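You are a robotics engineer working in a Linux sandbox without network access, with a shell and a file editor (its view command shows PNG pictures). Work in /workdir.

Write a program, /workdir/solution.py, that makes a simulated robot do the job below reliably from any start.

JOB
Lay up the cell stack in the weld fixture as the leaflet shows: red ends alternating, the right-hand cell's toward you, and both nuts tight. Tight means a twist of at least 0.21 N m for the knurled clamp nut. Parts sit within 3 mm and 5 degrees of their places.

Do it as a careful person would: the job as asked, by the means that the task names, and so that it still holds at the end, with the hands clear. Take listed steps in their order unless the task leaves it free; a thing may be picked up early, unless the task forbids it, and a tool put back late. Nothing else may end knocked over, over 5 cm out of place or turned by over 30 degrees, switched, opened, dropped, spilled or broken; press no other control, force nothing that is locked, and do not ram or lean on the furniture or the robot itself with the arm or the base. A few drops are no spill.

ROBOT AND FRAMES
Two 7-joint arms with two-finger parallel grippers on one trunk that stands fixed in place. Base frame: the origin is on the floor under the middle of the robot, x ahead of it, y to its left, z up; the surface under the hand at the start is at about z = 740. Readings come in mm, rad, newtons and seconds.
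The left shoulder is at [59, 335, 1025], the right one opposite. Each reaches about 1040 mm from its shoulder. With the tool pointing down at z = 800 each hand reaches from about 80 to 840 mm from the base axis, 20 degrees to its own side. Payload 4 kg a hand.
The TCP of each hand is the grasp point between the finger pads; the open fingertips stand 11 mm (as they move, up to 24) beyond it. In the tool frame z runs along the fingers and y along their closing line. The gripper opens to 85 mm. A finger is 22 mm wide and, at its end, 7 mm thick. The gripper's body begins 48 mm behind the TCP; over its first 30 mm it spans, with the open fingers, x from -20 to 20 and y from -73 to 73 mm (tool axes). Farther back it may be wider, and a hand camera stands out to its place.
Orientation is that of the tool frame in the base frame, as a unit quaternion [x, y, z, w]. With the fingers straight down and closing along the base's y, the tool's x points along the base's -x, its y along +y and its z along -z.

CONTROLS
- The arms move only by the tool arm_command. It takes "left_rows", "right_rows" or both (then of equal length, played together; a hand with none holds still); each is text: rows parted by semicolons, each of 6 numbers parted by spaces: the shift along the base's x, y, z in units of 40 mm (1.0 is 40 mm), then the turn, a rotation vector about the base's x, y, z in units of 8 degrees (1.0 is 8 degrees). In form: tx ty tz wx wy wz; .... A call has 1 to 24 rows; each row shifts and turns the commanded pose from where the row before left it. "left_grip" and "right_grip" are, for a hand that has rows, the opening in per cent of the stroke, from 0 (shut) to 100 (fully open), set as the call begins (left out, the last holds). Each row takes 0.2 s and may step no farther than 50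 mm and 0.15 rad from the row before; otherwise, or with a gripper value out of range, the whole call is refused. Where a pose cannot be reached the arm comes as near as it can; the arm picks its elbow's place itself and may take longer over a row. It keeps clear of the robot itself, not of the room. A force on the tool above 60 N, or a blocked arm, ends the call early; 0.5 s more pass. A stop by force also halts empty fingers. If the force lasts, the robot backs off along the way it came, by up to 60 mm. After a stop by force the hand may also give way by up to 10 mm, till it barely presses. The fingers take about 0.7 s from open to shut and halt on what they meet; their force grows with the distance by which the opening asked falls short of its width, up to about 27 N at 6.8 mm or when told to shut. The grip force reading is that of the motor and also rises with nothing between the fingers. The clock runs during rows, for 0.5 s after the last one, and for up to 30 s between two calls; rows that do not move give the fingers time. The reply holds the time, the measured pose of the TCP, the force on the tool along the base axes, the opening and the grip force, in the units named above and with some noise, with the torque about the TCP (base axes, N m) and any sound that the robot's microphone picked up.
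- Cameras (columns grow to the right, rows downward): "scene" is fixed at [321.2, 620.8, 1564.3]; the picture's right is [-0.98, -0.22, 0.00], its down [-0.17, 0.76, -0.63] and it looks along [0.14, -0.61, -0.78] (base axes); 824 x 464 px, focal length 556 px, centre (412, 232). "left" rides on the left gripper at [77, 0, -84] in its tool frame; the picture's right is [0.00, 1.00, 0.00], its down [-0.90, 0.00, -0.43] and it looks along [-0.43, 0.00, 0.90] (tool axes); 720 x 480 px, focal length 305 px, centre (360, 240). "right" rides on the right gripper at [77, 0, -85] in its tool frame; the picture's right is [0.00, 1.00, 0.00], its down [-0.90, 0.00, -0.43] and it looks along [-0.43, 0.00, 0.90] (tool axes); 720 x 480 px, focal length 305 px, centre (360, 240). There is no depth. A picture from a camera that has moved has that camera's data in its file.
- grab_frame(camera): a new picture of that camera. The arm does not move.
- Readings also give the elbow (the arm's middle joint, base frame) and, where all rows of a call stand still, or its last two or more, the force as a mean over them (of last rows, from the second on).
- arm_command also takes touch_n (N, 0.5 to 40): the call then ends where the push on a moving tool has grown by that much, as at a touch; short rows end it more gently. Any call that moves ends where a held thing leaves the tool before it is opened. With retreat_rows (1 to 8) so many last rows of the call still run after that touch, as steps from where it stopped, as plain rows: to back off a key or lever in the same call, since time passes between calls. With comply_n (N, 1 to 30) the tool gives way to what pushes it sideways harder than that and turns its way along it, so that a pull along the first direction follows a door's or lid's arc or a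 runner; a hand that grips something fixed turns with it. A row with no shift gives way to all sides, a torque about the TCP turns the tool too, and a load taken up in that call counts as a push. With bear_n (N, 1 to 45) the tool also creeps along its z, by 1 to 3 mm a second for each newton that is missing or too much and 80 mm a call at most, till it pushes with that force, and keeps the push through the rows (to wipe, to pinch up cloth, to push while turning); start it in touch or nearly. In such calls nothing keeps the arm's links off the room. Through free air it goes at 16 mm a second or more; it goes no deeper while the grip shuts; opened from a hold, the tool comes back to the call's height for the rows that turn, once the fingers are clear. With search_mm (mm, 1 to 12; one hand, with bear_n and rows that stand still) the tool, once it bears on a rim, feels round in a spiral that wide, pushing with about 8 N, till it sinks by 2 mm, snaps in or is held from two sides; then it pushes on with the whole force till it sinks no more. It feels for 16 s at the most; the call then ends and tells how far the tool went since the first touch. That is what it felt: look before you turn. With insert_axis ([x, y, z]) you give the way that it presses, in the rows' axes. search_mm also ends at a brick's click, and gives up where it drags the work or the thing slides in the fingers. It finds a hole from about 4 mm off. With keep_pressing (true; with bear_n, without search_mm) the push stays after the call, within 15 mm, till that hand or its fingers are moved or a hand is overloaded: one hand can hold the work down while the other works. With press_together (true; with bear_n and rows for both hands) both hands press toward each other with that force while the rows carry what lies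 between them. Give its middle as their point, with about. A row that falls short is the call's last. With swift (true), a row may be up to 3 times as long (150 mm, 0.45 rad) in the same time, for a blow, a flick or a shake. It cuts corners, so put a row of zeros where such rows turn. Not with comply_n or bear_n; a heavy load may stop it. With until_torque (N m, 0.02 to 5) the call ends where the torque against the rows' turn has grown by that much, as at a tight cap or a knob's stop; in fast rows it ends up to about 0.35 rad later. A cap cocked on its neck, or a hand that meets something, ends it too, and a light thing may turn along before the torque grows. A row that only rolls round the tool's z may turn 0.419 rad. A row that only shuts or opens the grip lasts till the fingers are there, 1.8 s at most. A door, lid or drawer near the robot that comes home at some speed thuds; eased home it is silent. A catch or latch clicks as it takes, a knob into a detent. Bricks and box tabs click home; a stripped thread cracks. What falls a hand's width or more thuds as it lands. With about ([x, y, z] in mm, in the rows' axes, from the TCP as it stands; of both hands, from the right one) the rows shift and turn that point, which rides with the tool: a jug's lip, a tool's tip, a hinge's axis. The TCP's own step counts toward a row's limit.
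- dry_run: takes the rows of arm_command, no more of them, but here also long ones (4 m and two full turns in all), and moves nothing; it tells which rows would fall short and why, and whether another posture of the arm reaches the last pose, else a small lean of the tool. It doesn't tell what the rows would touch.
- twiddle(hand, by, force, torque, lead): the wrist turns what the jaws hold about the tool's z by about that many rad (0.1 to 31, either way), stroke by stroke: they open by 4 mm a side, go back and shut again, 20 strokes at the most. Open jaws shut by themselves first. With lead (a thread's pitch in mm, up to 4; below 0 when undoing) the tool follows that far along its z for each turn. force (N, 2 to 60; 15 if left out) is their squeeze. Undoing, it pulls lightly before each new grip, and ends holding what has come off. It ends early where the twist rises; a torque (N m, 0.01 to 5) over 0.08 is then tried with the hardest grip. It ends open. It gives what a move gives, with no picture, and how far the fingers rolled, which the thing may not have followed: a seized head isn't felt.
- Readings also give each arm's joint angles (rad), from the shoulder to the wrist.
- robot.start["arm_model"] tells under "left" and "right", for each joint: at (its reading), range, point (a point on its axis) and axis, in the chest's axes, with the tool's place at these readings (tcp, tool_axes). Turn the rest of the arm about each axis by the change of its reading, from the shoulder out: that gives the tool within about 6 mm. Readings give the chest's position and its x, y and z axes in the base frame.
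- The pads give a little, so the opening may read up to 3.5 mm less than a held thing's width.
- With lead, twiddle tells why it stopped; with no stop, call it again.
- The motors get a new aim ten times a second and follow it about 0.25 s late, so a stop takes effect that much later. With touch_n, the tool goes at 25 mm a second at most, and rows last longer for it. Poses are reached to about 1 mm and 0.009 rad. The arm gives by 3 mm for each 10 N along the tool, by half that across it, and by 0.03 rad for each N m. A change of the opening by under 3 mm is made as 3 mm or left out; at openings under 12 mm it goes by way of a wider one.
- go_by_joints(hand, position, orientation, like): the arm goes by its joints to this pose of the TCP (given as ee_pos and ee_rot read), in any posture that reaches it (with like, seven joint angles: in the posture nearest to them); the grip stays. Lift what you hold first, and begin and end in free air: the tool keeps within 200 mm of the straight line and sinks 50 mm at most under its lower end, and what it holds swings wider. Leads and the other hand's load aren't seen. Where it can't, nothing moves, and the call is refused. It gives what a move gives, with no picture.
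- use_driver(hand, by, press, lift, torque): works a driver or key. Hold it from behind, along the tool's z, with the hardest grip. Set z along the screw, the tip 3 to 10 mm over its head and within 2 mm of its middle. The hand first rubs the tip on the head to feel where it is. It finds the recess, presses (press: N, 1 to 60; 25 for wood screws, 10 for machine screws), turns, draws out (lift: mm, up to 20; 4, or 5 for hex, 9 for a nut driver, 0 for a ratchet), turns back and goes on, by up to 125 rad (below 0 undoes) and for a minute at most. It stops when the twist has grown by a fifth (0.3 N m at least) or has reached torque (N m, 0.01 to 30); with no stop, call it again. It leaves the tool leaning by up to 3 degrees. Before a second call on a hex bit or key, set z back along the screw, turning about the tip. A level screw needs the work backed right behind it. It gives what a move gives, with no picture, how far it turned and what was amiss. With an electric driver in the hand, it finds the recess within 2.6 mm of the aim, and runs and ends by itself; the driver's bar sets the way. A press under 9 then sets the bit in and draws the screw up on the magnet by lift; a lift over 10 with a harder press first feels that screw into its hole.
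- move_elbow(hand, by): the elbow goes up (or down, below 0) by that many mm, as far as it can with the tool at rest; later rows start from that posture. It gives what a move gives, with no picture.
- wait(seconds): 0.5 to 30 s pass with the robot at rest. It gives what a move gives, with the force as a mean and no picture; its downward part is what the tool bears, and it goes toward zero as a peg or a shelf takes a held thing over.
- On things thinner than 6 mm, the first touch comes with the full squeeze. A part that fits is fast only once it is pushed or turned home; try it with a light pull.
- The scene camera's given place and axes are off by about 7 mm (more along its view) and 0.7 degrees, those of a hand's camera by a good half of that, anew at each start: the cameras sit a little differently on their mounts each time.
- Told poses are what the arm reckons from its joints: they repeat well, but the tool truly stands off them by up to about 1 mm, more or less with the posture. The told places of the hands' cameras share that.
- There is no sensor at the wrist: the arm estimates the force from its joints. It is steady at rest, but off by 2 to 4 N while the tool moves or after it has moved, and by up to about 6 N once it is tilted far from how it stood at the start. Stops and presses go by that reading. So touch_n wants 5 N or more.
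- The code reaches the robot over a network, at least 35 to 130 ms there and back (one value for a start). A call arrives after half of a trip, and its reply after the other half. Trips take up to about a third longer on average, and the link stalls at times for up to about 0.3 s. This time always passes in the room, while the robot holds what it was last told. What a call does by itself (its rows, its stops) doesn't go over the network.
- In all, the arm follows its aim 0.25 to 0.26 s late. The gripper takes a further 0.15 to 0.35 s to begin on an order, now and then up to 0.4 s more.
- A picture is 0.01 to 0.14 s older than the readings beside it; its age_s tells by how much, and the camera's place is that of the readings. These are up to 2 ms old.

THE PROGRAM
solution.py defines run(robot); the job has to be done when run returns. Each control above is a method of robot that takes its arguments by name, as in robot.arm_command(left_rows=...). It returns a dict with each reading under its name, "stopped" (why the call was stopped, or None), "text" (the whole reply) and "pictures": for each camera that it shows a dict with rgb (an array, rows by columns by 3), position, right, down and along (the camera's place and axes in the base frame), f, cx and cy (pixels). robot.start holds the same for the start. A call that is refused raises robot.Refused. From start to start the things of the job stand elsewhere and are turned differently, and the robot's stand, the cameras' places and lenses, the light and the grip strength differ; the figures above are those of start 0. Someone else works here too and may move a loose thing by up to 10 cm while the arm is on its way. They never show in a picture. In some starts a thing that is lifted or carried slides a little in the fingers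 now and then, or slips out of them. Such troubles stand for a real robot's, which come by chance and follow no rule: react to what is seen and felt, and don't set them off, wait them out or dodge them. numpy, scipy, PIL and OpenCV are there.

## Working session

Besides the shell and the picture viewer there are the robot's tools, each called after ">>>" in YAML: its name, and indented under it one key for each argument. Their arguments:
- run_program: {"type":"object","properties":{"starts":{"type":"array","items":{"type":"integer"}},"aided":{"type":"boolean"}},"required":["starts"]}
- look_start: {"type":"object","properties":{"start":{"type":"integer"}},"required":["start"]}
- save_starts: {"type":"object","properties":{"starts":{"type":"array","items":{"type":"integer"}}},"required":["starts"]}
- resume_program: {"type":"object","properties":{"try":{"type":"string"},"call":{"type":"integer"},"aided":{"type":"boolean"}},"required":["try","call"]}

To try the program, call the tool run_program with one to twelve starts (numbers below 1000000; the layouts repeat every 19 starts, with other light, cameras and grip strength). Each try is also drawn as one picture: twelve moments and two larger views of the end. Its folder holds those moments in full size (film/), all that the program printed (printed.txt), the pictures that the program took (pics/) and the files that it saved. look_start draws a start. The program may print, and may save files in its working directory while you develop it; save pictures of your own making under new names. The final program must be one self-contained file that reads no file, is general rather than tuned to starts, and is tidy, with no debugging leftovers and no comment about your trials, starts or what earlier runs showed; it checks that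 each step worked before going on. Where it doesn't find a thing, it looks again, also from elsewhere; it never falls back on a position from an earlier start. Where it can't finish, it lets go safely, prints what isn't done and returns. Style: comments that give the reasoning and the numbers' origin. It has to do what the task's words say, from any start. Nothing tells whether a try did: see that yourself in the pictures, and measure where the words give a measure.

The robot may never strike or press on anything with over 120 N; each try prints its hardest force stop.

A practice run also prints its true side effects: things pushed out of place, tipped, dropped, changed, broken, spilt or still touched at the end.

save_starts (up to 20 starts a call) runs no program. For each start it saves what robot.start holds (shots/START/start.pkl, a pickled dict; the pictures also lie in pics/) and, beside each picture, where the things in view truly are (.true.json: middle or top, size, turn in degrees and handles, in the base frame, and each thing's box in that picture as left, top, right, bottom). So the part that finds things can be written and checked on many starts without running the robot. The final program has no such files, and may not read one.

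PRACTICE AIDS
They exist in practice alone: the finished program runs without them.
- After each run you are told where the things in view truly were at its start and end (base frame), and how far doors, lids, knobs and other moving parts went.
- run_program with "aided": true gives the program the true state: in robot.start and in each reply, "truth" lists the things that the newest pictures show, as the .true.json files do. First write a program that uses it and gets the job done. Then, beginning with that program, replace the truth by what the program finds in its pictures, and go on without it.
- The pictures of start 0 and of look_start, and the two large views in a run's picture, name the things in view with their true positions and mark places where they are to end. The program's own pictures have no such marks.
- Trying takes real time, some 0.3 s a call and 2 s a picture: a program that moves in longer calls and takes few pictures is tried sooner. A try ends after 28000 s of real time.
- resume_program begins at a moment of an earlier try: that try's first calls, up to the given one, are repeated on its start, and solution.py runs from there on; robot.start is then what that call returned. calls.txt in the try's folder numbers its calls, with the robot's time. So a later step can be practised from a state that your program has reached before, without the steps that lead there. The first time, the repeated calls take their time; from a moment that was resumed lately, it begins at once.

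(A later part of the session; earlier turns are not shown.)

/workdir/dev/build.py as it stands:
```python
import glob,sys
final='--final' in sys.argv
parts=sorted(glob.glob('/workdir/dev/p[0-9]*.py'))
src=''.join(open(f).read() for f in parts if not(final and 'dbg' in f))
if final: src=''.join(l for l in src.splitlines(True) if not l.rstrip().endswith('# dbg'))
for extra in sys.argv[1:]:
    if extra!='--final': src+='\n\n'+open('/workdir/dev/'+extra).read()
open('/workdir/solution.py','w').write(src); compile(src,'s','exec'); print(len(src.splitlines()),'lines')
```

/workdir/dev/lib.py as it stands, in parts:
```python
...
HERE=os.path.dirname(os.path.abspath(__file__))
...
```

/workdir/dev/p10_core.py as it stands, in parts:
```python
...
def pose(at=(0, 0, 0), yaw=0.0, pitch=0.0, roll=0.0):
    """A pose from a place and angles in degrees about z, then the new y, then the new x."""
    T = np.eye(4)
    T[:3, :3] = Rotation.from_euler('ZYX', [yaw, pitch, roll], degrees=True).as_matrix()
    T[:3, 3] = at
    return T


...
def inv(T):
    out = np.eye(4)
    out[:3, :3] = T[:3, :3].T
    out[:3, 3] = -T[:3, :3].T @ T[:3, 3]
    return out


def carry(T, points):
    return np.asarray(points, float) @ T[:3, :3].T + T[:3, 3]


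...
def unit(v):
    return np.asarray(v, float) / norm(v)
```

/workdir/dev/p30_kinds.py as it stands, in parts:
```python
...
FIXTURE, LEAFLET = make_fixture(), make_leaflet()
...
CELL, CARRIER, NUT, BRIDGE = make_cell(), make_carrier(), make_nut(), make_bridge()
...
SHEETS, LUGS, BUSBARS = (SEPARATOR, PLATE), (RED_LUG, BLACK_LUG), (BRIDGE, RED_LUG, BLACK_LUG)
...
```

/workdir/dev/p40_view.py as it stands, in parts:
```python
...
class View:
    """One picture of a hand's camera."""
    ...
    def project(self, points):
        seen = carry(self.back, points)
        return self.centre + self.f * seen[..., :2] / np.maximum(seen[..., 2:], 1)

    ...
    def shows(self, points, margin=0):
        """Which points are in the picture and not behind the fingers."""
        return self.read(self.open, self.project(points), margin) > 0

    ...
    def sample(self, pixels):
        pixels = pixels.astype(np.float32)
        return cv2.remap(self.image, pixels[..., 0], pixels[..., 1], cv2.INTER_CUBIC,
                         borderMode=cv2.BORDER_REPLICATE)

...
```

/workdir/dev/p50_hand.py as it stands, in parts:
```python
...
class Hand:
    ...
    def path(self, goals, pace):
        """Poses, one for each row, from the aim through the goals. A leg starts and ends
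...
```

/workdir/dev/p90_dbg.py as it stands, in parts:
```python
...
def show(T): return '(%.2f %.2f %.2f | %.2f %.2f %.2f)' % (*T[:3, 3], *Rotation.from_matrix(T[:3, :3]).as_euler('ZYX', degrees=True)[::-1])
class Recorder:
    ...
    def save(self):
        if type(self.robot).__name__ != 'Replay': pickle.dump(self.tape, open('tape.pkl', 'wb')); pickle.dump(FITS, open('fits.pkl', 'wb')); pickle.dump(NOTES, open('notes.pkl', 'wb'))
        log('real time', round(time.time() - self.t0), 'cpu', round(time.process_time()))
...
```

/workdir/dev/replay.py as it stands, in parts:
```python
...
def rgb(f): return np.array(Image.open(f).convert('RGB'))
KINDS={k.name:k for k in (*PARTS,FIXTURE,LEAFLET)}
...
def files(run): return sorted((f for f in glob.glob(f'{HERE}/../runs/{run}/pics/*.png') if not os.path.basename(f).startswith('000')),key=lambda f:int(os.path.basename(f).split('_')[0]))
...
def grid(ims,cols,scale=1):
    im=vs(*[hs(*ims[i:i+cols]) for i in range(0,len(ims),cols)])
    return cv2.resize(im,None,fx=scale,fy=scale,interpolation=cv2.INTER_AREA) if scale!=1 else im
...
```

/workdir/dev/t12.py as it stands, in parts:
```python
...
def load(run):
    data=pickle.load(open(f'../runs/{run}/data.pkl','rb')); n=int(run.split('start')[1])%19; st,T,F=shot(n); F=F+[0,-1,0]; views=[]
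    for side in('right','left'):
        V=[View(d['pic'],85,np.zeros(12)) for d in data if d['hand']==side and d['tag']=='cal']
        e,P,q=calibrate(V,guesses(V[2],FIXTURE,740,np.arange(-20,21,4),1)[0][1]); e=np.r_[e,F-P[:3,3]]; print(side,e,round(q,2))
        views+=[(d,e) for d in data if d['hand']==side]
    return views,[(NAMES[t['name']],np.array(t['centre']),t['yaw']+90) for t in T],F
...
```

```bash
cd /workdir/dev && cat lib.py mont.py replay.py mkresume.py ed.py ../build.py; ls ../runs/020_start2 ; ls ../runs/020_start2/pics | grep png | tr '\n' ' '; tail -30 ../runs/020_start2/log.txt
```

```text
import glob, os, pickle, json, time
HERE=os.path.dirname(os.path.abspath(__file__))
for f in sorted(glob.glob(HERE+'/p[0-9]*.py')): exec(compile(open(f).read(),f,'exec'))
np.set_printoptions(precision=2,suppress=True,linewidth=170)
def save(n,im): cv2.imwrite(n,np.ascontiguousarray(im[...,::-1]))
def vs(*ims):
    w=max(i.shape[1] for i in ims); return np.vstack([np.pad(i,((0,4),(0,w-i.shape[1]),(0,0))) for i in ims])
def hs(*ims):
    w=max(i.shape[0] for i in ims); return np.hstack([np.pad(i,((0,w-i.shape[0]),(0,4),(0,0))) for i in ims])
def overlay(v,items,zoom=2,pad=None,mask=False):
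    im=np.clip(v.image,0,255).astype(np.uint8)
    if mask: im[v.open==0]=im[v.open==0]//2+np.uint8([60,0,60])
    im=cv2.resize(im,None,fx=zoom,fy=zoom,interpolation=cv2.INTER_CUBIC); A=[np.zeros((0,2))]
    for shape,T,others in items:
        e=Edges(v,shape,T,2,others); uv=v.project(carry(T,e.points)); A.append(uv)
        met=(e.strength*np.exp(-.5*((e.found-e.across(v,T)[:,None])/.8)**2)).max(1,initial=0)
        for p,m in zip(uv,met): cv2.circle(im,tuple(np.round(((p+.5)*zoom-.5)*16).astype(int)),18,(0,255,0) if m>.4 else (255,0,255),-1,cv2.LINE_AA,4)
    A=np.concatenate(A)
    if pad is not None and len(A):
        lo=np.maximum(A.min(0)-pad,0).astype(int)*zoom; hi=(A.max(0)+pad).astype(int)*zoom; im=im[lo[1]:hi[1],lo[0]:hi[0]]
    return np.ascontiguousarray(im[::-1,::-1])
def shot(n):
    st=pickle.load(open(f'{HERE}/../shots/{n}/start.pkl','rb')); T={}
    for c in ('scene','left','right'):
        for t in json.load(open(f'{HERE}/../shots/{n}/pics/000_{c}.true.json'))['things']: T[(t['name'],tuple(t['centre']))]=t
    px=[t['centre'] for t in T.values() if t['name']=='pressure plate']; F=np.array([px[0][0]-45,(px[0][1]+px[1][1])/2+261,740])
    return st,list(T.values()),F
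import sys
from PIL import Image
# usage: mont.py out cols scale rot files...
out,cols,sc,rot=sys.argv[1],int(sys.argv[2]),float(sys.argv[3]),int(sys.argv[4])
ims=[Image.open(f).convert('RGB').rotate(rot,expand=True) for f in sys.argv[5:]]
ims=[i.resize((int(i.width*sc),int(i.height*sc)),Image.LANCZOS) for i in ims]
w=max(i.width for i in ims);h=max(i.height for i in ims)
W=Image.new('RGB',(w*cols,h*((len(ims)+cols-1)//cols)))
for k,i in enumerate(ims): W.paste(i,((k%cols)*w,(k//cols)*h))
W.save(out)
# replays a recorded try offline with the program that ran it, and keeps the inputs of every fit
from lib import *
import lib,sys,io,contextlib
from PIL import Image
class End(BaseException): pass
class Replay:
    class Refused(Exception): pass
    def __init__(s,run,stop=None):
        s.dir=f'{HERE}/../runs/{run}'; s.tape=pickle.load(open(s.dir+'/tape.pkl','rb')); s.i=0; s.stop=stop
        s.files=sorted((f for f in glob.glob(s.dir+'/pics/*.png') if not os.path.basename(f).startswith('000')),key=lambda f:int(os.path.basename(f).split('_')[0])); s.k=0
        s.start=s.tape[0][2]
        for c,p in s.start['pictures'].items(): p['file']=f'{s.dir}/pics/000_{c}.png'; p['rgb']=rgb(p['file'])
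    def __getattr__(s,name):
        def call(**kw):
            s.i+=1
            if s.i>=len(s.tape) or (s.stop and s.i>s.stop): raise End()
            n,k,r=s.tape[s.i]
            if n!=name: print('DIVERGED at',s.i,n,name,file=sys.stderr); raise End()
            if isinstance(r,str): raise s.Refused(r)
            r=dict(r)
            if r.get('pictures'):
                r['pictures']={c:dict(p,rgb=rgb(s.files[s.k]),file=s.files[s.k]) for c,p in r['pictures'].items()}; s.k+=1
            return r
        return call
def rgb(f): return np.array(Image.open(f).convert('RGB'))
KINDS={k.name:k for k in (*PARTS,FIXTURE,LEAFLET)}
def replay(run,stop=None,current=False,quiet=True):
    ns={}; exec(compile(open(f'{HERE}/../solution.py' if current else f'{HERE}/../runs/{run}/solution.py').read(),'sol','exec'),ns); fits=[]
    V=ns['View']; i0,c0,s0=V.__init__,V.correct,ns['settle']
    def init(s,p,w,e): s.raw=({k:v for k,v in p.items() if k!='rgb'},w); i0(s,p,w,e)
    def corr(s,e): s.err=np.array(e); c0(s,e)
    def settle(views,kind,T,spread,reach,others=(),about=None,**kw):
        out=s0(views,kind,T,spread,reach,others,about,**kw); by=sys._getframe(1).f_code.co_name
        if by=='best_fit': by=sys._getframe(2).f_code.co_name; by=sys._getframe(3).f_code.co_name if by=='refit' else by
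        if by not in('<genexpr>','sightings'): fits.append(dict(call=ns['CALLS'][0],by=by,views=[(*v.raw,v.err) for v in views],kind=kind.name,T=T,out=out[0],score=out[1],others=[(k.name,P) for k,P in others],about=about,spread=spread,reach=reach))
        return out
    V.__init__,V.correct,ns['settle']=init,corr,settle
    job=ns['Job'](ns['Recorder'](Replay(run,stop)))
    with contextlib.redirect_stdout(io.StringIO() if quiet else sys.stdout):
        try: job.do()
        except End: pass
        except ns['Trouble'] as t: print('Trouble',t)
    return job,fits,ns
def fits(run):
    f=f'{HERE}/../runs/{run}/fits.pkl'
    if not os.path.exists(f): pickle.dump(replay(run)[1],open(f,'wb'))
    F=pickle.load(open(f,'rb'))
    for f in F: f['run']=run; f['kind']=KINDS.get(f['kind']); f['others']=[(KINDS[k],P) for k,P in f['others'] if k in KINDS]
    return F
def files(run): return sorted((f for f in glob.glob(f'{HERE}/../runs/{run}/pics/*.png') if not os.path.basename(f).startswith('000')),key=lambda f:int(os.path.basename(f).split('_')[0]))
def view_of(run,p,w,e): return View(dict(p,rgb=rgb(p['file'] if 'n' not in p else files(run)[p['n']-1])),w,e)
def views(f): return [view_of(f['run'],*v) for v in f['views']]
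def notes(run):
    N=pickle.load(open(f'{HERE}/../runs/{run}/notes.pkl','rb'))
    for n in N: n['run']=run; n['kind']=KINDS[n['kind']]
    return N
def grid(ims,cols,scale=1):
    im=vs(*[hs(*ims[i:i+cols]) for i in range(0,len(ims),cols)])
    return cv2.resize(im,None,fx=scale,fy=scale,interpolation=cv2.INTER_AREA) if scale!=1 else im
if __name__=='__main__':
    replay(sys.argv[1],int(sys.argv[2]) if len(sys.argv)>2 else None,quiet=False)
# python3 mkresume.py run call [extra] -> builds solution.py that continues from that snapshot
import sys,pickle,base64,zlib,os,subprocess
name,call=sys.argv[1],int(sys.argv[2]); snapf=f'/workdir/runs/{name}/snaps.pkl'
if os.path.exists(snapf):
    S=pickle.load(open(snapf,'rb'))
    if call not in S: print('have',list(S)); sys.exit(1)
    s=S[call]
else:
    from replay import *
    job,_,ns=replay(name,call); s=state_of(job); pickle.dump({call:s},open(snapf,'wb'))
blob=base64.b64encode(zlib.compress(pickle.dumps(s))).decode()
open('resume_extra.py','w').write(f'''
import base64, zlib
_init = Job.__init__
def _resumed(job, robot):
    _init(job, robot); restore(job, pickle.loads(zlib.decompress(base64.b64decode("{blob}"))))
Job.__init__ = _resumed
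''')
subprocess.run(['python3','build.py','resume_extra.py',*sys.argv[3:]])
def edit(f,*pairs):
    s=open(f).read()
    for a,b in pairs:
        assert s.count(a)==1,(f,a,s.count(a))
        s=s.replace(a,b)
    open(f,'w').write(s)
calls.txt
film
film.png
fits.pkl
log.txt
notes.pkl
pics
printed.txt
snaps.pkl
solution.py
tape.pkl
000_left.png 000_right.png 000_scene.png 004_right.png 006_right.png 009_right.png 011_right.png 013_right.png 017_right.png 019_right.png 022_right.png 026_left.png 028_left.png 031_left.png 033_left.png 036_left.png 040_left.png 042_left.png 045_left.png 050_right.png 054_right.png 059_right.png 065_right.png 075_right.png 079_right.png 083_right.png 091_right.png 093_right.png 095_right.png 097_right.png 104_right.png 106_right.png 110_right.png 113_right.png 117_right.png 123_right.png 125_right.png 127_right.png 129_right.png 132_right.png 138_right.png 141_right.png 145_right.png 148_right.png 153_right.png 160_right.png 162_right.png 164_right.png 167_right.png 169_right.png 172_right.png 174_right.png 177_right.png 180_left.png 182_left.png 186_left.png 188_left.png 190_left.png 194_right.png 196_right.png 198_right.png 200_right.png 202_right.png 206_left.png 208_left.png 210_left.png 213_left.png 215_left.png 218_right.png 220_right.png 223_right.png 225_right.png 227_right.png 230_right.png 232_right.png 234_right.png 238_left.png 240_left.png 243_left.png 245_left.png 247_left.png 251_right.png 253_right.png 255_right.png 257_right.png 259_right.png 263_left.png 265_left.png 267_left.png 269_left.png 271_left.png [73 160s]   TRUTH gauge off [0.21 1.83 1.7 ] tilt 0 mine 0.2
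[75 161s]   anchor 0.66 (0.23 -0.03 -0.08 | 0.03 -0.04 0.00) miss (-1.29 -0.40 60.98 | -0.06 0.42 0.18)
[77 162s]   anchor 0.66 (0.32 -0.09 0.04 | 0.05 -0.01 -0.00) miss (0.54 0.27 54.86 | 0.10 -0.14 0.18)
[79 164s]   anchor 0.66 (0.21 0.07 -0.01 | 0.04 -0.01 -0.01) miss (-0.34 -0.08 53.70 | 0.12 -0.15 0.19)
[80 168s]   fed False short 0 (-0.73 -0.05 -1.40 | -0.39 -0.09 -0.35) [ 1.1 -0.2  3.4]
[87 175s]   seated [0.72 0.71] 0.71 (-0.01 -0.48 -0.52 | -0.02 -0.07 -0.19) [0.71 0.7  0.46 0.4  0.37 0.23 0.18 0.18]
[88 175s] left separator direct right cost 2.2 grasp 0 18 58 (693.18 -286.15 744.92 | -1.60 -0.22 0.05) -> (647.82 -35.93 754.00 | 0.00 0.00 0.04)
[90 179s]   inspect True (-0.29 -0.45 4.26 | 0.48 -0.33 0.19)
[93 182s]   hover 0.63 0.91 (-0.04 0.35 -2.35 | -0.43 0.15 -0.18) (692.86 -286.18 746.83 | -1.55 -0.40 0.06)
[96 187s]   gripped 2.7 37.6 [1.7 0.  0.2] (-0.39 -0.32 -0.11 | 0.19 -0.13 -0.08)
[97 187s]   TRUTH gripped off [-0.14  1.44 -0.6 ] tilt 2 mine 1.8
[102 194s]   held ['0.65', '0.57', '0.51', '0.47'] (0.26 -0.01 -0.78 | -0.00 0.14 0.03)
[102 194s]   in hand (0.09 -0.02 0.03 | -0.00 0.04 0.04) w 2.7
[102 194s]   TRUTH gauge off [-0.47  1.05 -0.57] tilt 1 mine 0.2
[104 196s]   anchor 0.63 (-0.33 -0.01 0.37 | -0.02 0.03 0.01) miss (-0.06 -0.52 59.82 | -0.07 0.14 -0.00)
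[106 197s]   anchor 0.62 (-0.14 0.08 0.10 | -0.02 -0.01 -0.00) miss (0.11 0.58 55.71 | 0.06 -0.28 0.02)
[108 198s]   anchor 0.62 (-0.30 0.12 0.04 | -0.01 0.03 0.02) miss (0.84 -0.26 53.47 | 0.11 -0.32 -0.02)
[110 199s]   anchor 0.62 (0.03 0.04 0.20 | -0.01 0.03 0.03) miss (0.01 0.51 50.72 | -0.07 0.17 -0.00)
[111 203s]   fed True short 0 (0.65 0.56 0.57 | -0.11 -0.38 -0.05) [-0.5 -0.4  1.7]
[118 211s]   seated [0.69 0.75] 0.72 (0.77 0.57 -1.50 | -0.02 -0.09 0.04) [0.72 0.7  0.43 0.4  0.36 0.21 0.22 0.17]
[119 211s] right separator direct right cost 3.0 grasp 180 6 58 (693.14 -366.66 744.59 | -1.88 -0.29 -0.01) -> (647.86 -96.59 754.00 | 0.00 0.00 -179.96)
[122 219s]   inspect True (0.20 -0.08 0.39 | -0.08 0.05 0.08)
[125 222s]   hover 0.73 1.0 (-0.32 0.13 -0.08 | -0.00 0.12 0.10) (693.02 -366.60 744.90 | -1.97 -0.11 0.17)
[128 227s]   gripped 2.7 37.5 [ 0.4 -0.1  0.9] (-0.07 0.59 0.14 | 0.04 0.04 0.17)
[129 227s]   TRUTH gripped off [ 0.94 -1.55  1.41] tilt 2 mine 2.0
[132 232s]    !! arm_command stopped in row 5 (right hand): the held thing left the tool; the commanded pose is now the measured one ['heard: thud']
[132 232s] TROUBLE the separator slipped out of the fingers
[184 331s] TROUBLE no separator was found standing on the bench
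[236 433s] TROUBLE no separator was found standing on the bench
[236 433s] real time 413 cpu 102cat: ../build.py: No such file or directory
```

```bash
cd /workdir/dev && R=../runs/020_start2/pics && python3 mont.py ../v/m.png 3 0.9 180 $R/013_right.png $R/017_right.png $R/019_right.png $R/138_right.png $R/141_right.png $R/145_right.png && cat build.py
```

```text
import glob,sys
final='--final' in sys.argv
parts=sorted(glob.glob('/workdir/dev/p[0-9]*.py'))
src=''.join(open(f).read() for f in parts if not(final and 'dbg' in f))
if final: src=''.join(l for l in src.splitlines(True) if not l.rstrip().endswith('# dbg'))
for extra in sys.argv[1:]:
    if extra!='--final': src+='\n\n'+open('/workdir/dev/'+extra).read()
open('/workdir/solution.py','w').write(src); compile(src,'s','exec'); print(len(src.splitlines()),'lines')
```

View /workdir/v/m.png

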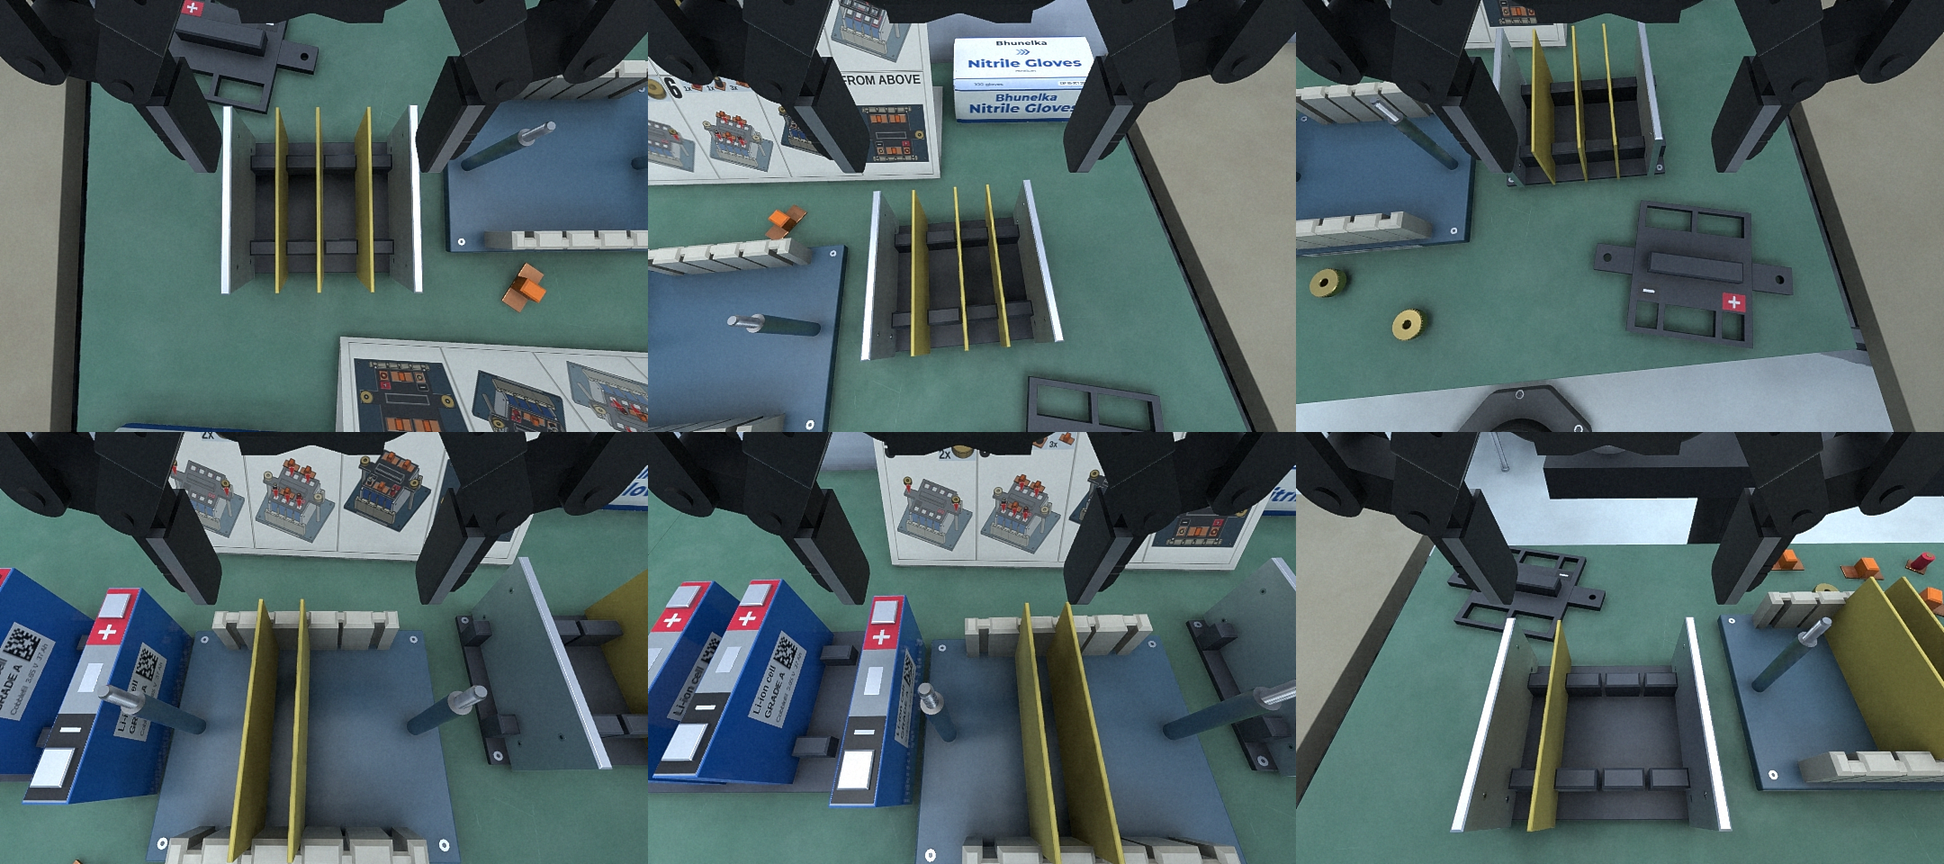

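```bash
cd /workdir/dev && R=../runs/020_start2/pics && python3 mont.py ../v/m.png 3 0.9 180 $R/153_right.png $R/160_right.png $R/162_right.png $R/164_right.png $R/167_right.png $R/172_right.png; sed -n 150,166p ../runs/020_start2/calls.txt | cut -c1-200
```

```text
150 264.3 s grab_frame
151 270.5 s arm_command
152 275.7 s arm_command
153 275.8 s grab_frame
154 278.1 s arm_command
155 278.2 s grab_frame
156 283.6 s arm_command
157 285.2 s arm_command
158 285.3 s grab_frame
159 286.9 s arm_command
160 286.9 s grab_frame
161 289.1 s arm_command
162 289.1 s grab_frame
163 294.7 s arm_command
164 298.8 s arm_command
165 298.9 s grab_frame
166 302.2 s arm_command
```

View /workdir/v/m.png

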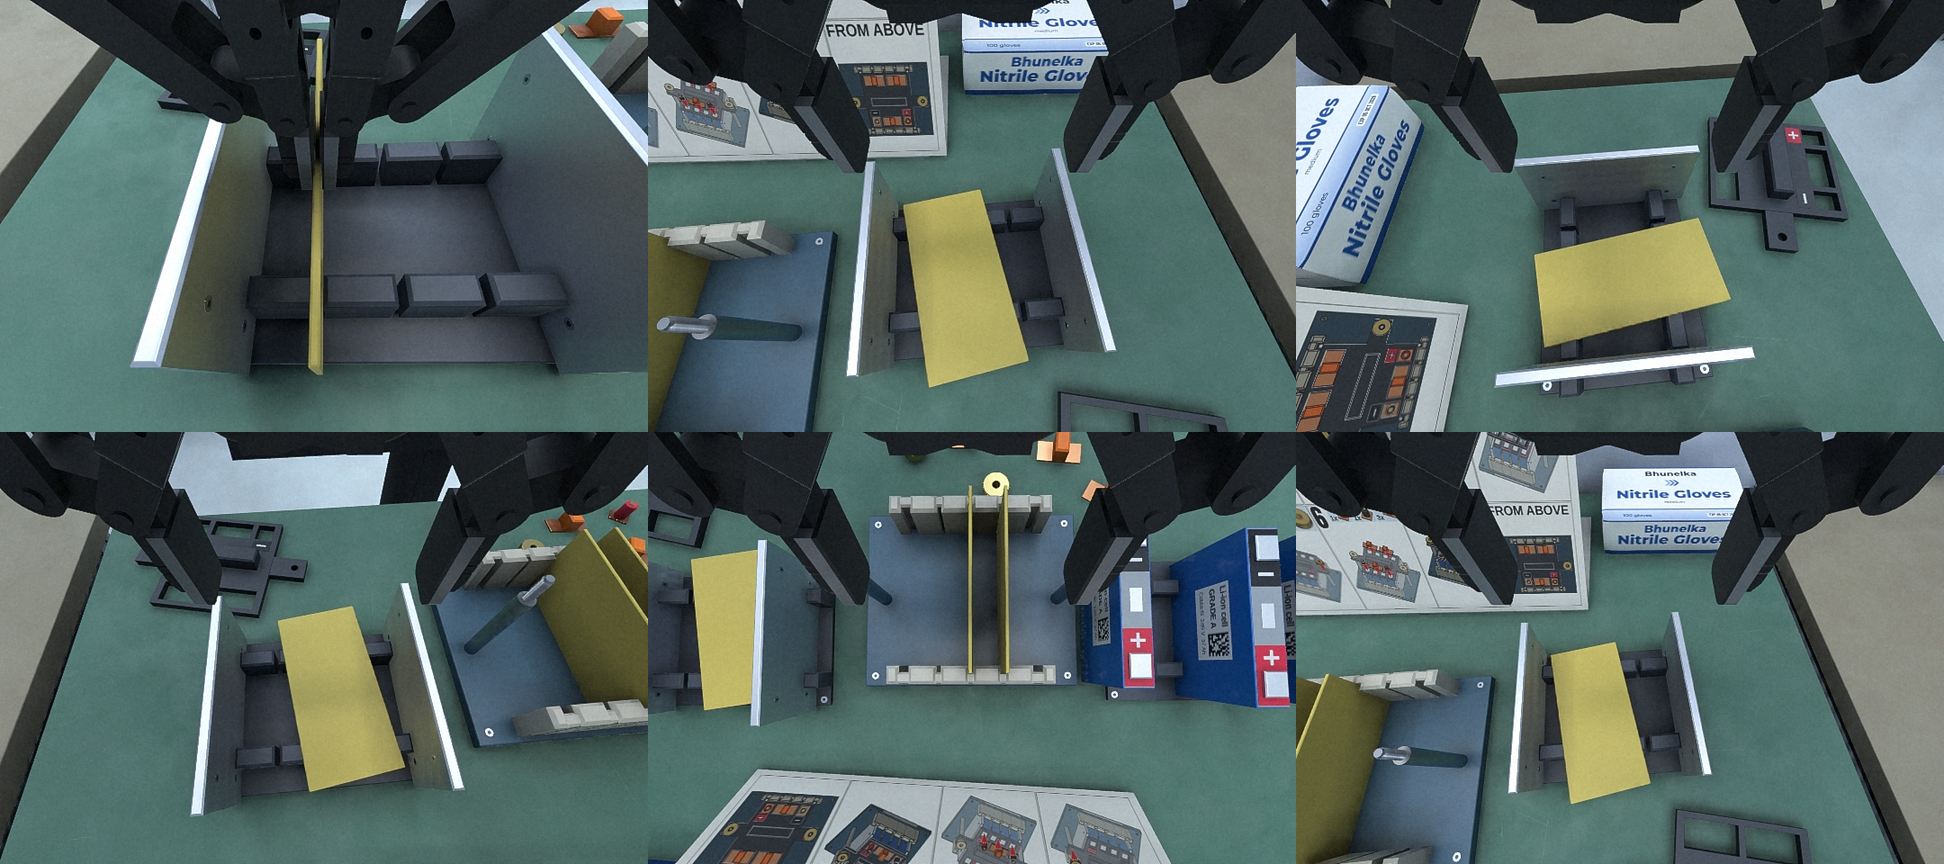

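```bash
cd /workdir/dev && for s in 10 11; do grep -n "TROUBLE\|!!" ../runs/019_start$s/log.txt | head -5; ls ../runs/019_start$s/pics | grep png | tr '\n' ' ' | cut -c300-1400; echo; done; ls ../runs/006_start9/pics | grep png | tr '\n' ' '; ls ../runs/019_start10/film
```

```text
85:[178 294s]    !! arm_command stopped in row 12 (right hand): the held thing left the tool; the commanded pose is now the measured one ['heard: thud']
86:[178 294s] TROUBLE the pressure plate slipped out of the fingers
87:[229 411s] TROUBLE no pressure plate was found standing on the bench
88:[281 538s] TROUBLE no pressure plate was found standing on the bench
064_right.png 071_right.png 074_right.png 076_right.png 084_right.png 086_right.png 091_right.png 094_right.png 099_right.png 107_right.png 109_right.png 111_right.png 118_right.png 121_right.png 125_right.png 129_right.png 132_right.png 137_right.png 144_right.png 146_right.png 148_right.png 150_right.png 157_right.png 159_right.png 164_right.png 167_right.png 171_right.png 178_right.png 181_right.png 183_right.png 185_right.png 187_right.png 194_right.png 196_right.png 200_right.png 204_right.png 208_right.png 214_right.png 216_right.png 218_right.png 220_right.png 223_right.png 226_right.png 228_right.png 230_right.png 234_left.png 236_left.png 239_left.png 242_left.png 244_left.png 247_right.png 250_right.png 252_right.png 254_right.png 256_right.png 260_left.png 262_left.png 264_left.png 266_left.png 268_left.png 272_right.png 274_right.png 276_right.png 278_right.png 280_right.png 284_right.png 286_right.png 288_right.png 291_left.png 294_left.png 297_left.png 299_left.png 301_left.png 305_right.png 307_right.png 309_right.png 311_right.png 313_right.png 317_left.png 319_left.pn

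28:[50 90s]    !! arm_command None ['heard: thud']
29:[50 90s] TROUBLE the separator slipped out of the fingers
87:[148 216s] TROUBLE the middle separator did not go in
145:[248 353s] TROUBLE the middle separator did not go in
069_right.png 073_right.png 077_right.png 081_right.png 089_right.png 091_right.png 094_right.png 096_right.png 102_right.png 104_right.png 106_right.png 108_right.png 111_right.png 113_right.png 119_right.png 121_right.png 123_right.png 125_right.png 127_right.png 130_right.png 135_right.png 138_right.png 140_right.png 142_right.png 144_right.png 146_right.png 152_right.png 154_right.png 156_right.png 158_right.png 160_right.png 163_right.png 168_right.png 170_right.png 173_right.png 175_right.png 182_right.png 191_right.png 195_right.png 199_right.png 206_right.png 208_right.png 210_right.png 212_right.png 214_right.png 216_right.png 222_right.png 224_right.png 226_right.png 228_right.png 234_right.png 236_right.png 238_right.png 240_right.png 245_right.png 248_right.png 250_right.png 252_right.png 254_right.png 256_right.png 261_right.png 263_right.png 266_right.png 268_right.png 270_right.png 275_right.png 277_right.png 279_right.png 282_right.png 284_right.png 290_right.png 

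000_left.png 000_right.png 000_scene.png 005_right.png 008_right.png 011_right.png 015_right.png 019_right.png 022_right.png 026_right.png 029_right.png 034_left.png 038_left.png 041_left.png 045_left.png 048_left.png 052_left.png 055_left.png 059_left.png 00_0s.png
01_24s.png
02_51s.png
03_79s.png
04_104s.png
05_133s.png
06_177s.png
07_225s.png
08_280s.png
09_357s.png
10_447s.png
11_538s.png
```

```bash
cd /workdir/dev && R=../runs/019_start10/pics; Q=../runs/019_start11/pics; P=../runs/006_start9/pics; python3 mont.py ../v/m.png 3 0.9 180 $R/214_right.png $R/216_right.png $R/218_right.png $Q/069_right.png $Q/073_right.png $P/045_left.png
```

```text
(no output)
```

View /workdir/v/m.png

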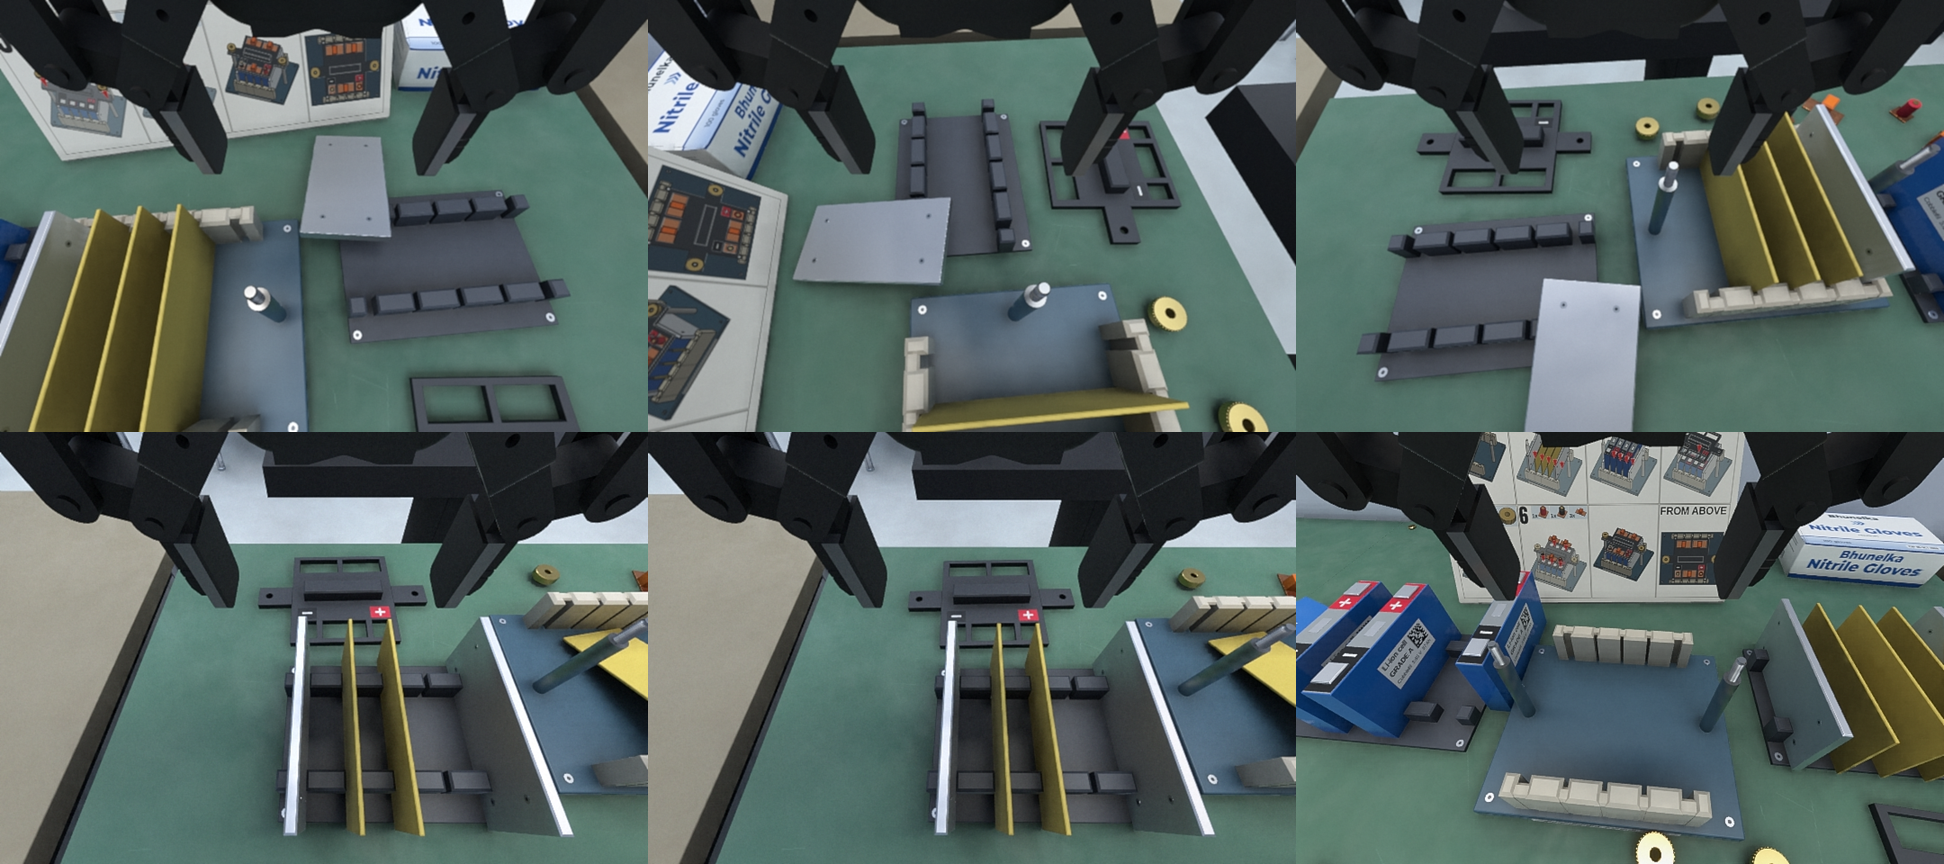

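```bash
cd /workdir/dev && cat >> replay.py <<'EOF'
def all_views(run):
    """lazy: {file number: (side, meta, width, errors, my call number)}"""
    tape=pickle.load(open(f'{HERE}/../runs/{run}/tape.pkl','rb')); S=pickle.load(open(f'{HERE}/../runs/{run}/snaps.pkl','rb'))
    s=S[max(S)]; err=dict(zip(('right','left'),[h[0] for h in s['hands']])); fs=files(run); out={}; k=0; w={'left':85,'right':85}
    n=sum(1 for t in tape[1:] if isinstance(t[2],dict) and t[2].get('pictures')); k=len(fs)-n
    for i,(name,kw,r) in enumerate(tape):
        if not isinstance(r,dict): continue
        for c in w: w[c]=r.get(c+'_width',w[c])
        if i and r.get('pictures'):
            for c,p in r['pictures'].items():
                if c!='scene': out[int(os.path.basename(fs[k]).split('_')[0])]=(c,dict(p,file=fs[k]),w[c],err[c],i,r.get('truth'))
                k+=1
    return out,S
def get_view(A,n): c,p,w,e,i,t=A[n]; v=View(dict(p,rgb=rgb(p['file'])),w,e); v.truth=t; return v
def things_of(s): return [(KINDS[n],T) for n,T,*_ in s['things']]
def triangulate(views,pixels):
    M=np.zeros((3,3)); b=np.zeros(3)
    for v,p in zip(views,pixels):
        d=unit(v.camera[:3,:3]@np.r_[(np.array(p)-v.centre)/v.f,1]); P=np.eye(3)-np.outer(d,d); M+=P; b+=P@v.camera[:3,3]
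    return np.linalg.solve(M,b)
def ortho(v,T,z,xr,yr,s=4):
    """top view of the plane z in frame T; x up, y left"""
    xs=np.arange(xr[1],xr[0],-1/s); ys=np.arange(yr[1],yr[0],-1/s); P=np.stack(np.meshgrid(xs,ys,[z],indexing='ij'),-1)[:,:,0]
    im=np.clip(v.sample(v.project(carry(T,P))),0,255).astype(np.uint8).copy()
    for x in range(int(xr[0])//20*20+20,int(xr[1]),20): r=int((xr[1]-x)*s); cv2.line(im,(0,r),(8,r),(255,255,0)); cv2.putText(im,str(x),(10,r+4),0,.4,(255,255,0))
    for y in range(int(yr[0])//20*20+20,int(yr[1]),20): c=int((yr[1]-y)*s); cv2.line(im,(c,0),(c,8),(255,255,0)); cv2.putText(im,str(y),(c-10,20),0,.4,(255,255,0))
    return im
EOF
sed -i '/^if __name__/,+1d' replay.py
cat > t30.py <<'EOF'
from replay import *
A,S=all_views('019_start10'); s=S[min(S)]; th=things_of(s); F=th[0][1]; print(show(F))
for k,T in th:
    if k in (*SHEETS,CELL,LEAFLET): print(k.name,show(inv(F)@T))
R=F@pose((45,-261,0))
ims=[ortho(get_view(A,n),R,z,(-90,90),(-120,120),3.2) for z in (6,28) for n in (214,216,218)]
ims=[np.clip(i*1.6,0,255).astype(np.uint8) for i in ims]
save('../v/m.png',grid(ims,3,0.85))
EOF
python3 t30.py
```

```text
(546.61 -63.32 740.00 | 0.00 0.00 -0.06)
cell (35.02 240.97 4.96 | -0.23 -0.01 -0.06)
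cell (35.18 299.32 4.83 | -0.10 -0.09 -0.04)
cell (9.39 400.08 3.74 | -3.75 -3.09 -37.03)
cell (35.37 183.95 5.05 | 0.48 -0.11 -0.00)
separator (45.60 -261.70 3.84 | 0.69 0.04 0.06)
separator (45.64 -220.99 4.46 | -2.13 -0.27 0.26)
separator (46.52 -300.82 4.76 | -1.64 -0.18 -0.12)
pressure plate (46.25 -340.69 3.97 | 0.03 0.27 0.02)
pressure plate (45.24 -180.60 4.85 | -0.47 -0.00 -0.04)
leaflet (208.00 -38.00 0.00 | 0.00 0.00 1.06)
```

View /workdir/v/m.png

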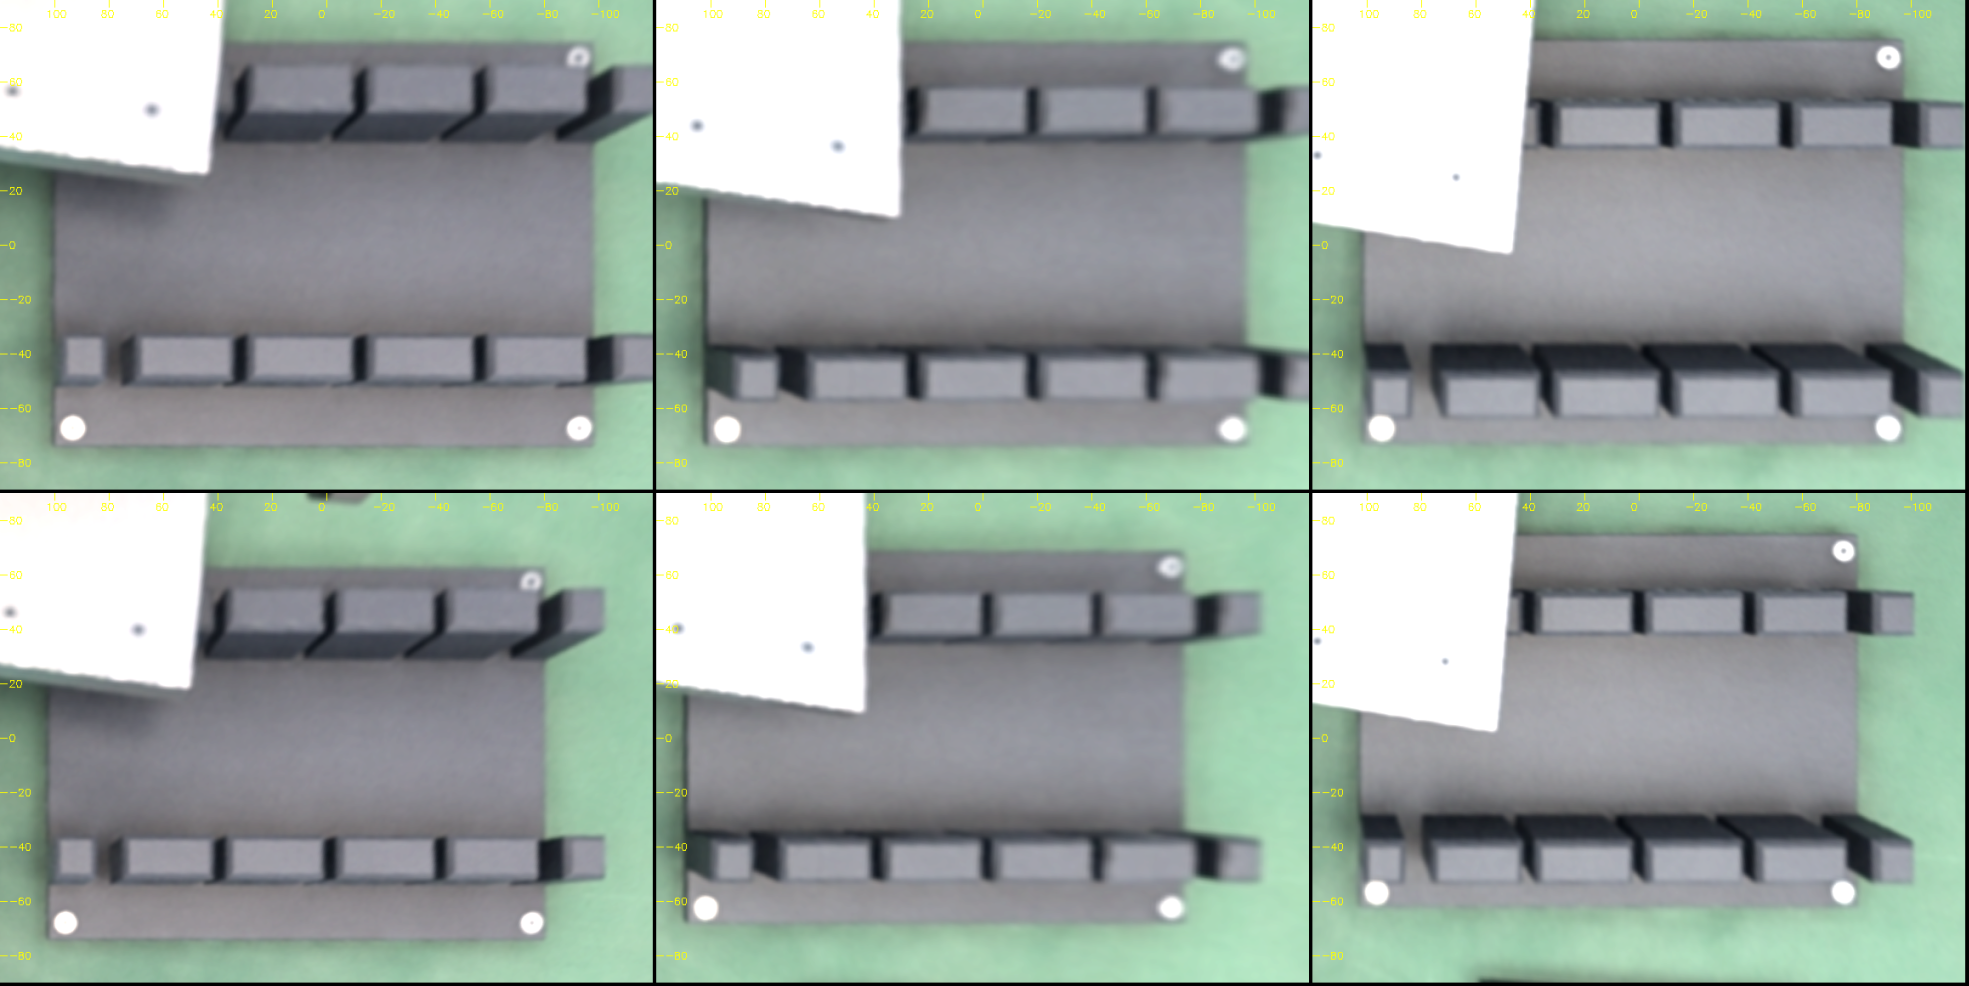

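```bash
cd /workdir/dev && cat > t31.py <<'EOF'
from replay import *
run='020_start4'
A,S=all_views(run); s=S[min(S)]; th=things_of(s); F=th[0][1]; print(show(F))
for k,T in th:
    if k in (CELL,): print(k.name,show(inv(F)@T))
R=F@pose((35,270,0))
c=[]
for n,(side,p,w,e,i,t) in A.items():
    if i<330: continue
    v=View(dict(p,rgb=np.zeros((480,720,3),np.uint8)),w,e)
    P=carry(R,list(itertools.product(np.arange(-70,71,20),np.arange(-120,121,20),[10])))
    c.append((round(v.shows(P).mean(),2),n,i,side,np.round(v.camera[:3,3]-R[:3,3])))
c.sort(key=lambda x:-x[0]); 
for x in c[:14]: print(x)
ns=[x[1] for x in c[:3]]
ims=[ortho(get_view(A,n),R,z,(-90,90),(-140,140),2.7) for z in (5,30) for n in ns]
ims=[np.clip(i*1.6,0,255).astype(np.uint8) for i in ims]
save('../v/m.png',grid(ims,3,0.85))
EOF
python3 t31.py
```

```text
(647.55 -114.10 740.00 | 0.00 0.00 0.16)
cell (35.35 298.41 5.53 | 0.06 0.24 0.08)
cell (35.13 183.59 5.70 | 0.74 0.10 0.04)
cell (2.22 494.26 -0.99 | 0.32 -0.13 -48.89)
cell (35.39 240.26 5.67 | -0.04 0.12 0.10)
(np.float64(0.99), 619, 567, 'right', array([-135., -179.,  305.]))
(np.float64(0.96), 372, 332, 'left', array([ -92., -169.,  272.]))
(np.float64(0.91), 603, 551, 'right', array([-168., -225.,  254.]))
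(np.float64(0.9), 646, 594, 'right', array([-135., -270.,  304.]))
(np.float64(0.89), 617, 565, 'right', array([-134., -269.,  305.]))
(np.float64(0.87), 605, 553, 'right', array([-168., -224.,  245.]))
(np.float64(0.87), 607, 555, 'right', array([-168., -223.,  242.]))
(np.float64(0.86), 526, 476, 'right', array([ -47., -207.,  295.]))
(np.float64(0.84), 609, 557, 'right', array([-168., -225.,  239.]))
(np.float64(0.81), 611, 559, 'right', array([-167., -224.,  237.]))
(np.float64(0.78), 558, 507, 'right', array([ -40., -261.,  299.]))
(np.float64(0.74), 497, 448, 'right', array([-291.,  -33.,  242.]))
(np.float64(0.65), 524, 474, 'right', array([ -39., -288.,  299.]))
(np.float64(0.65), 590, 539, 'right', array([-218., -147.,  251.]))
```

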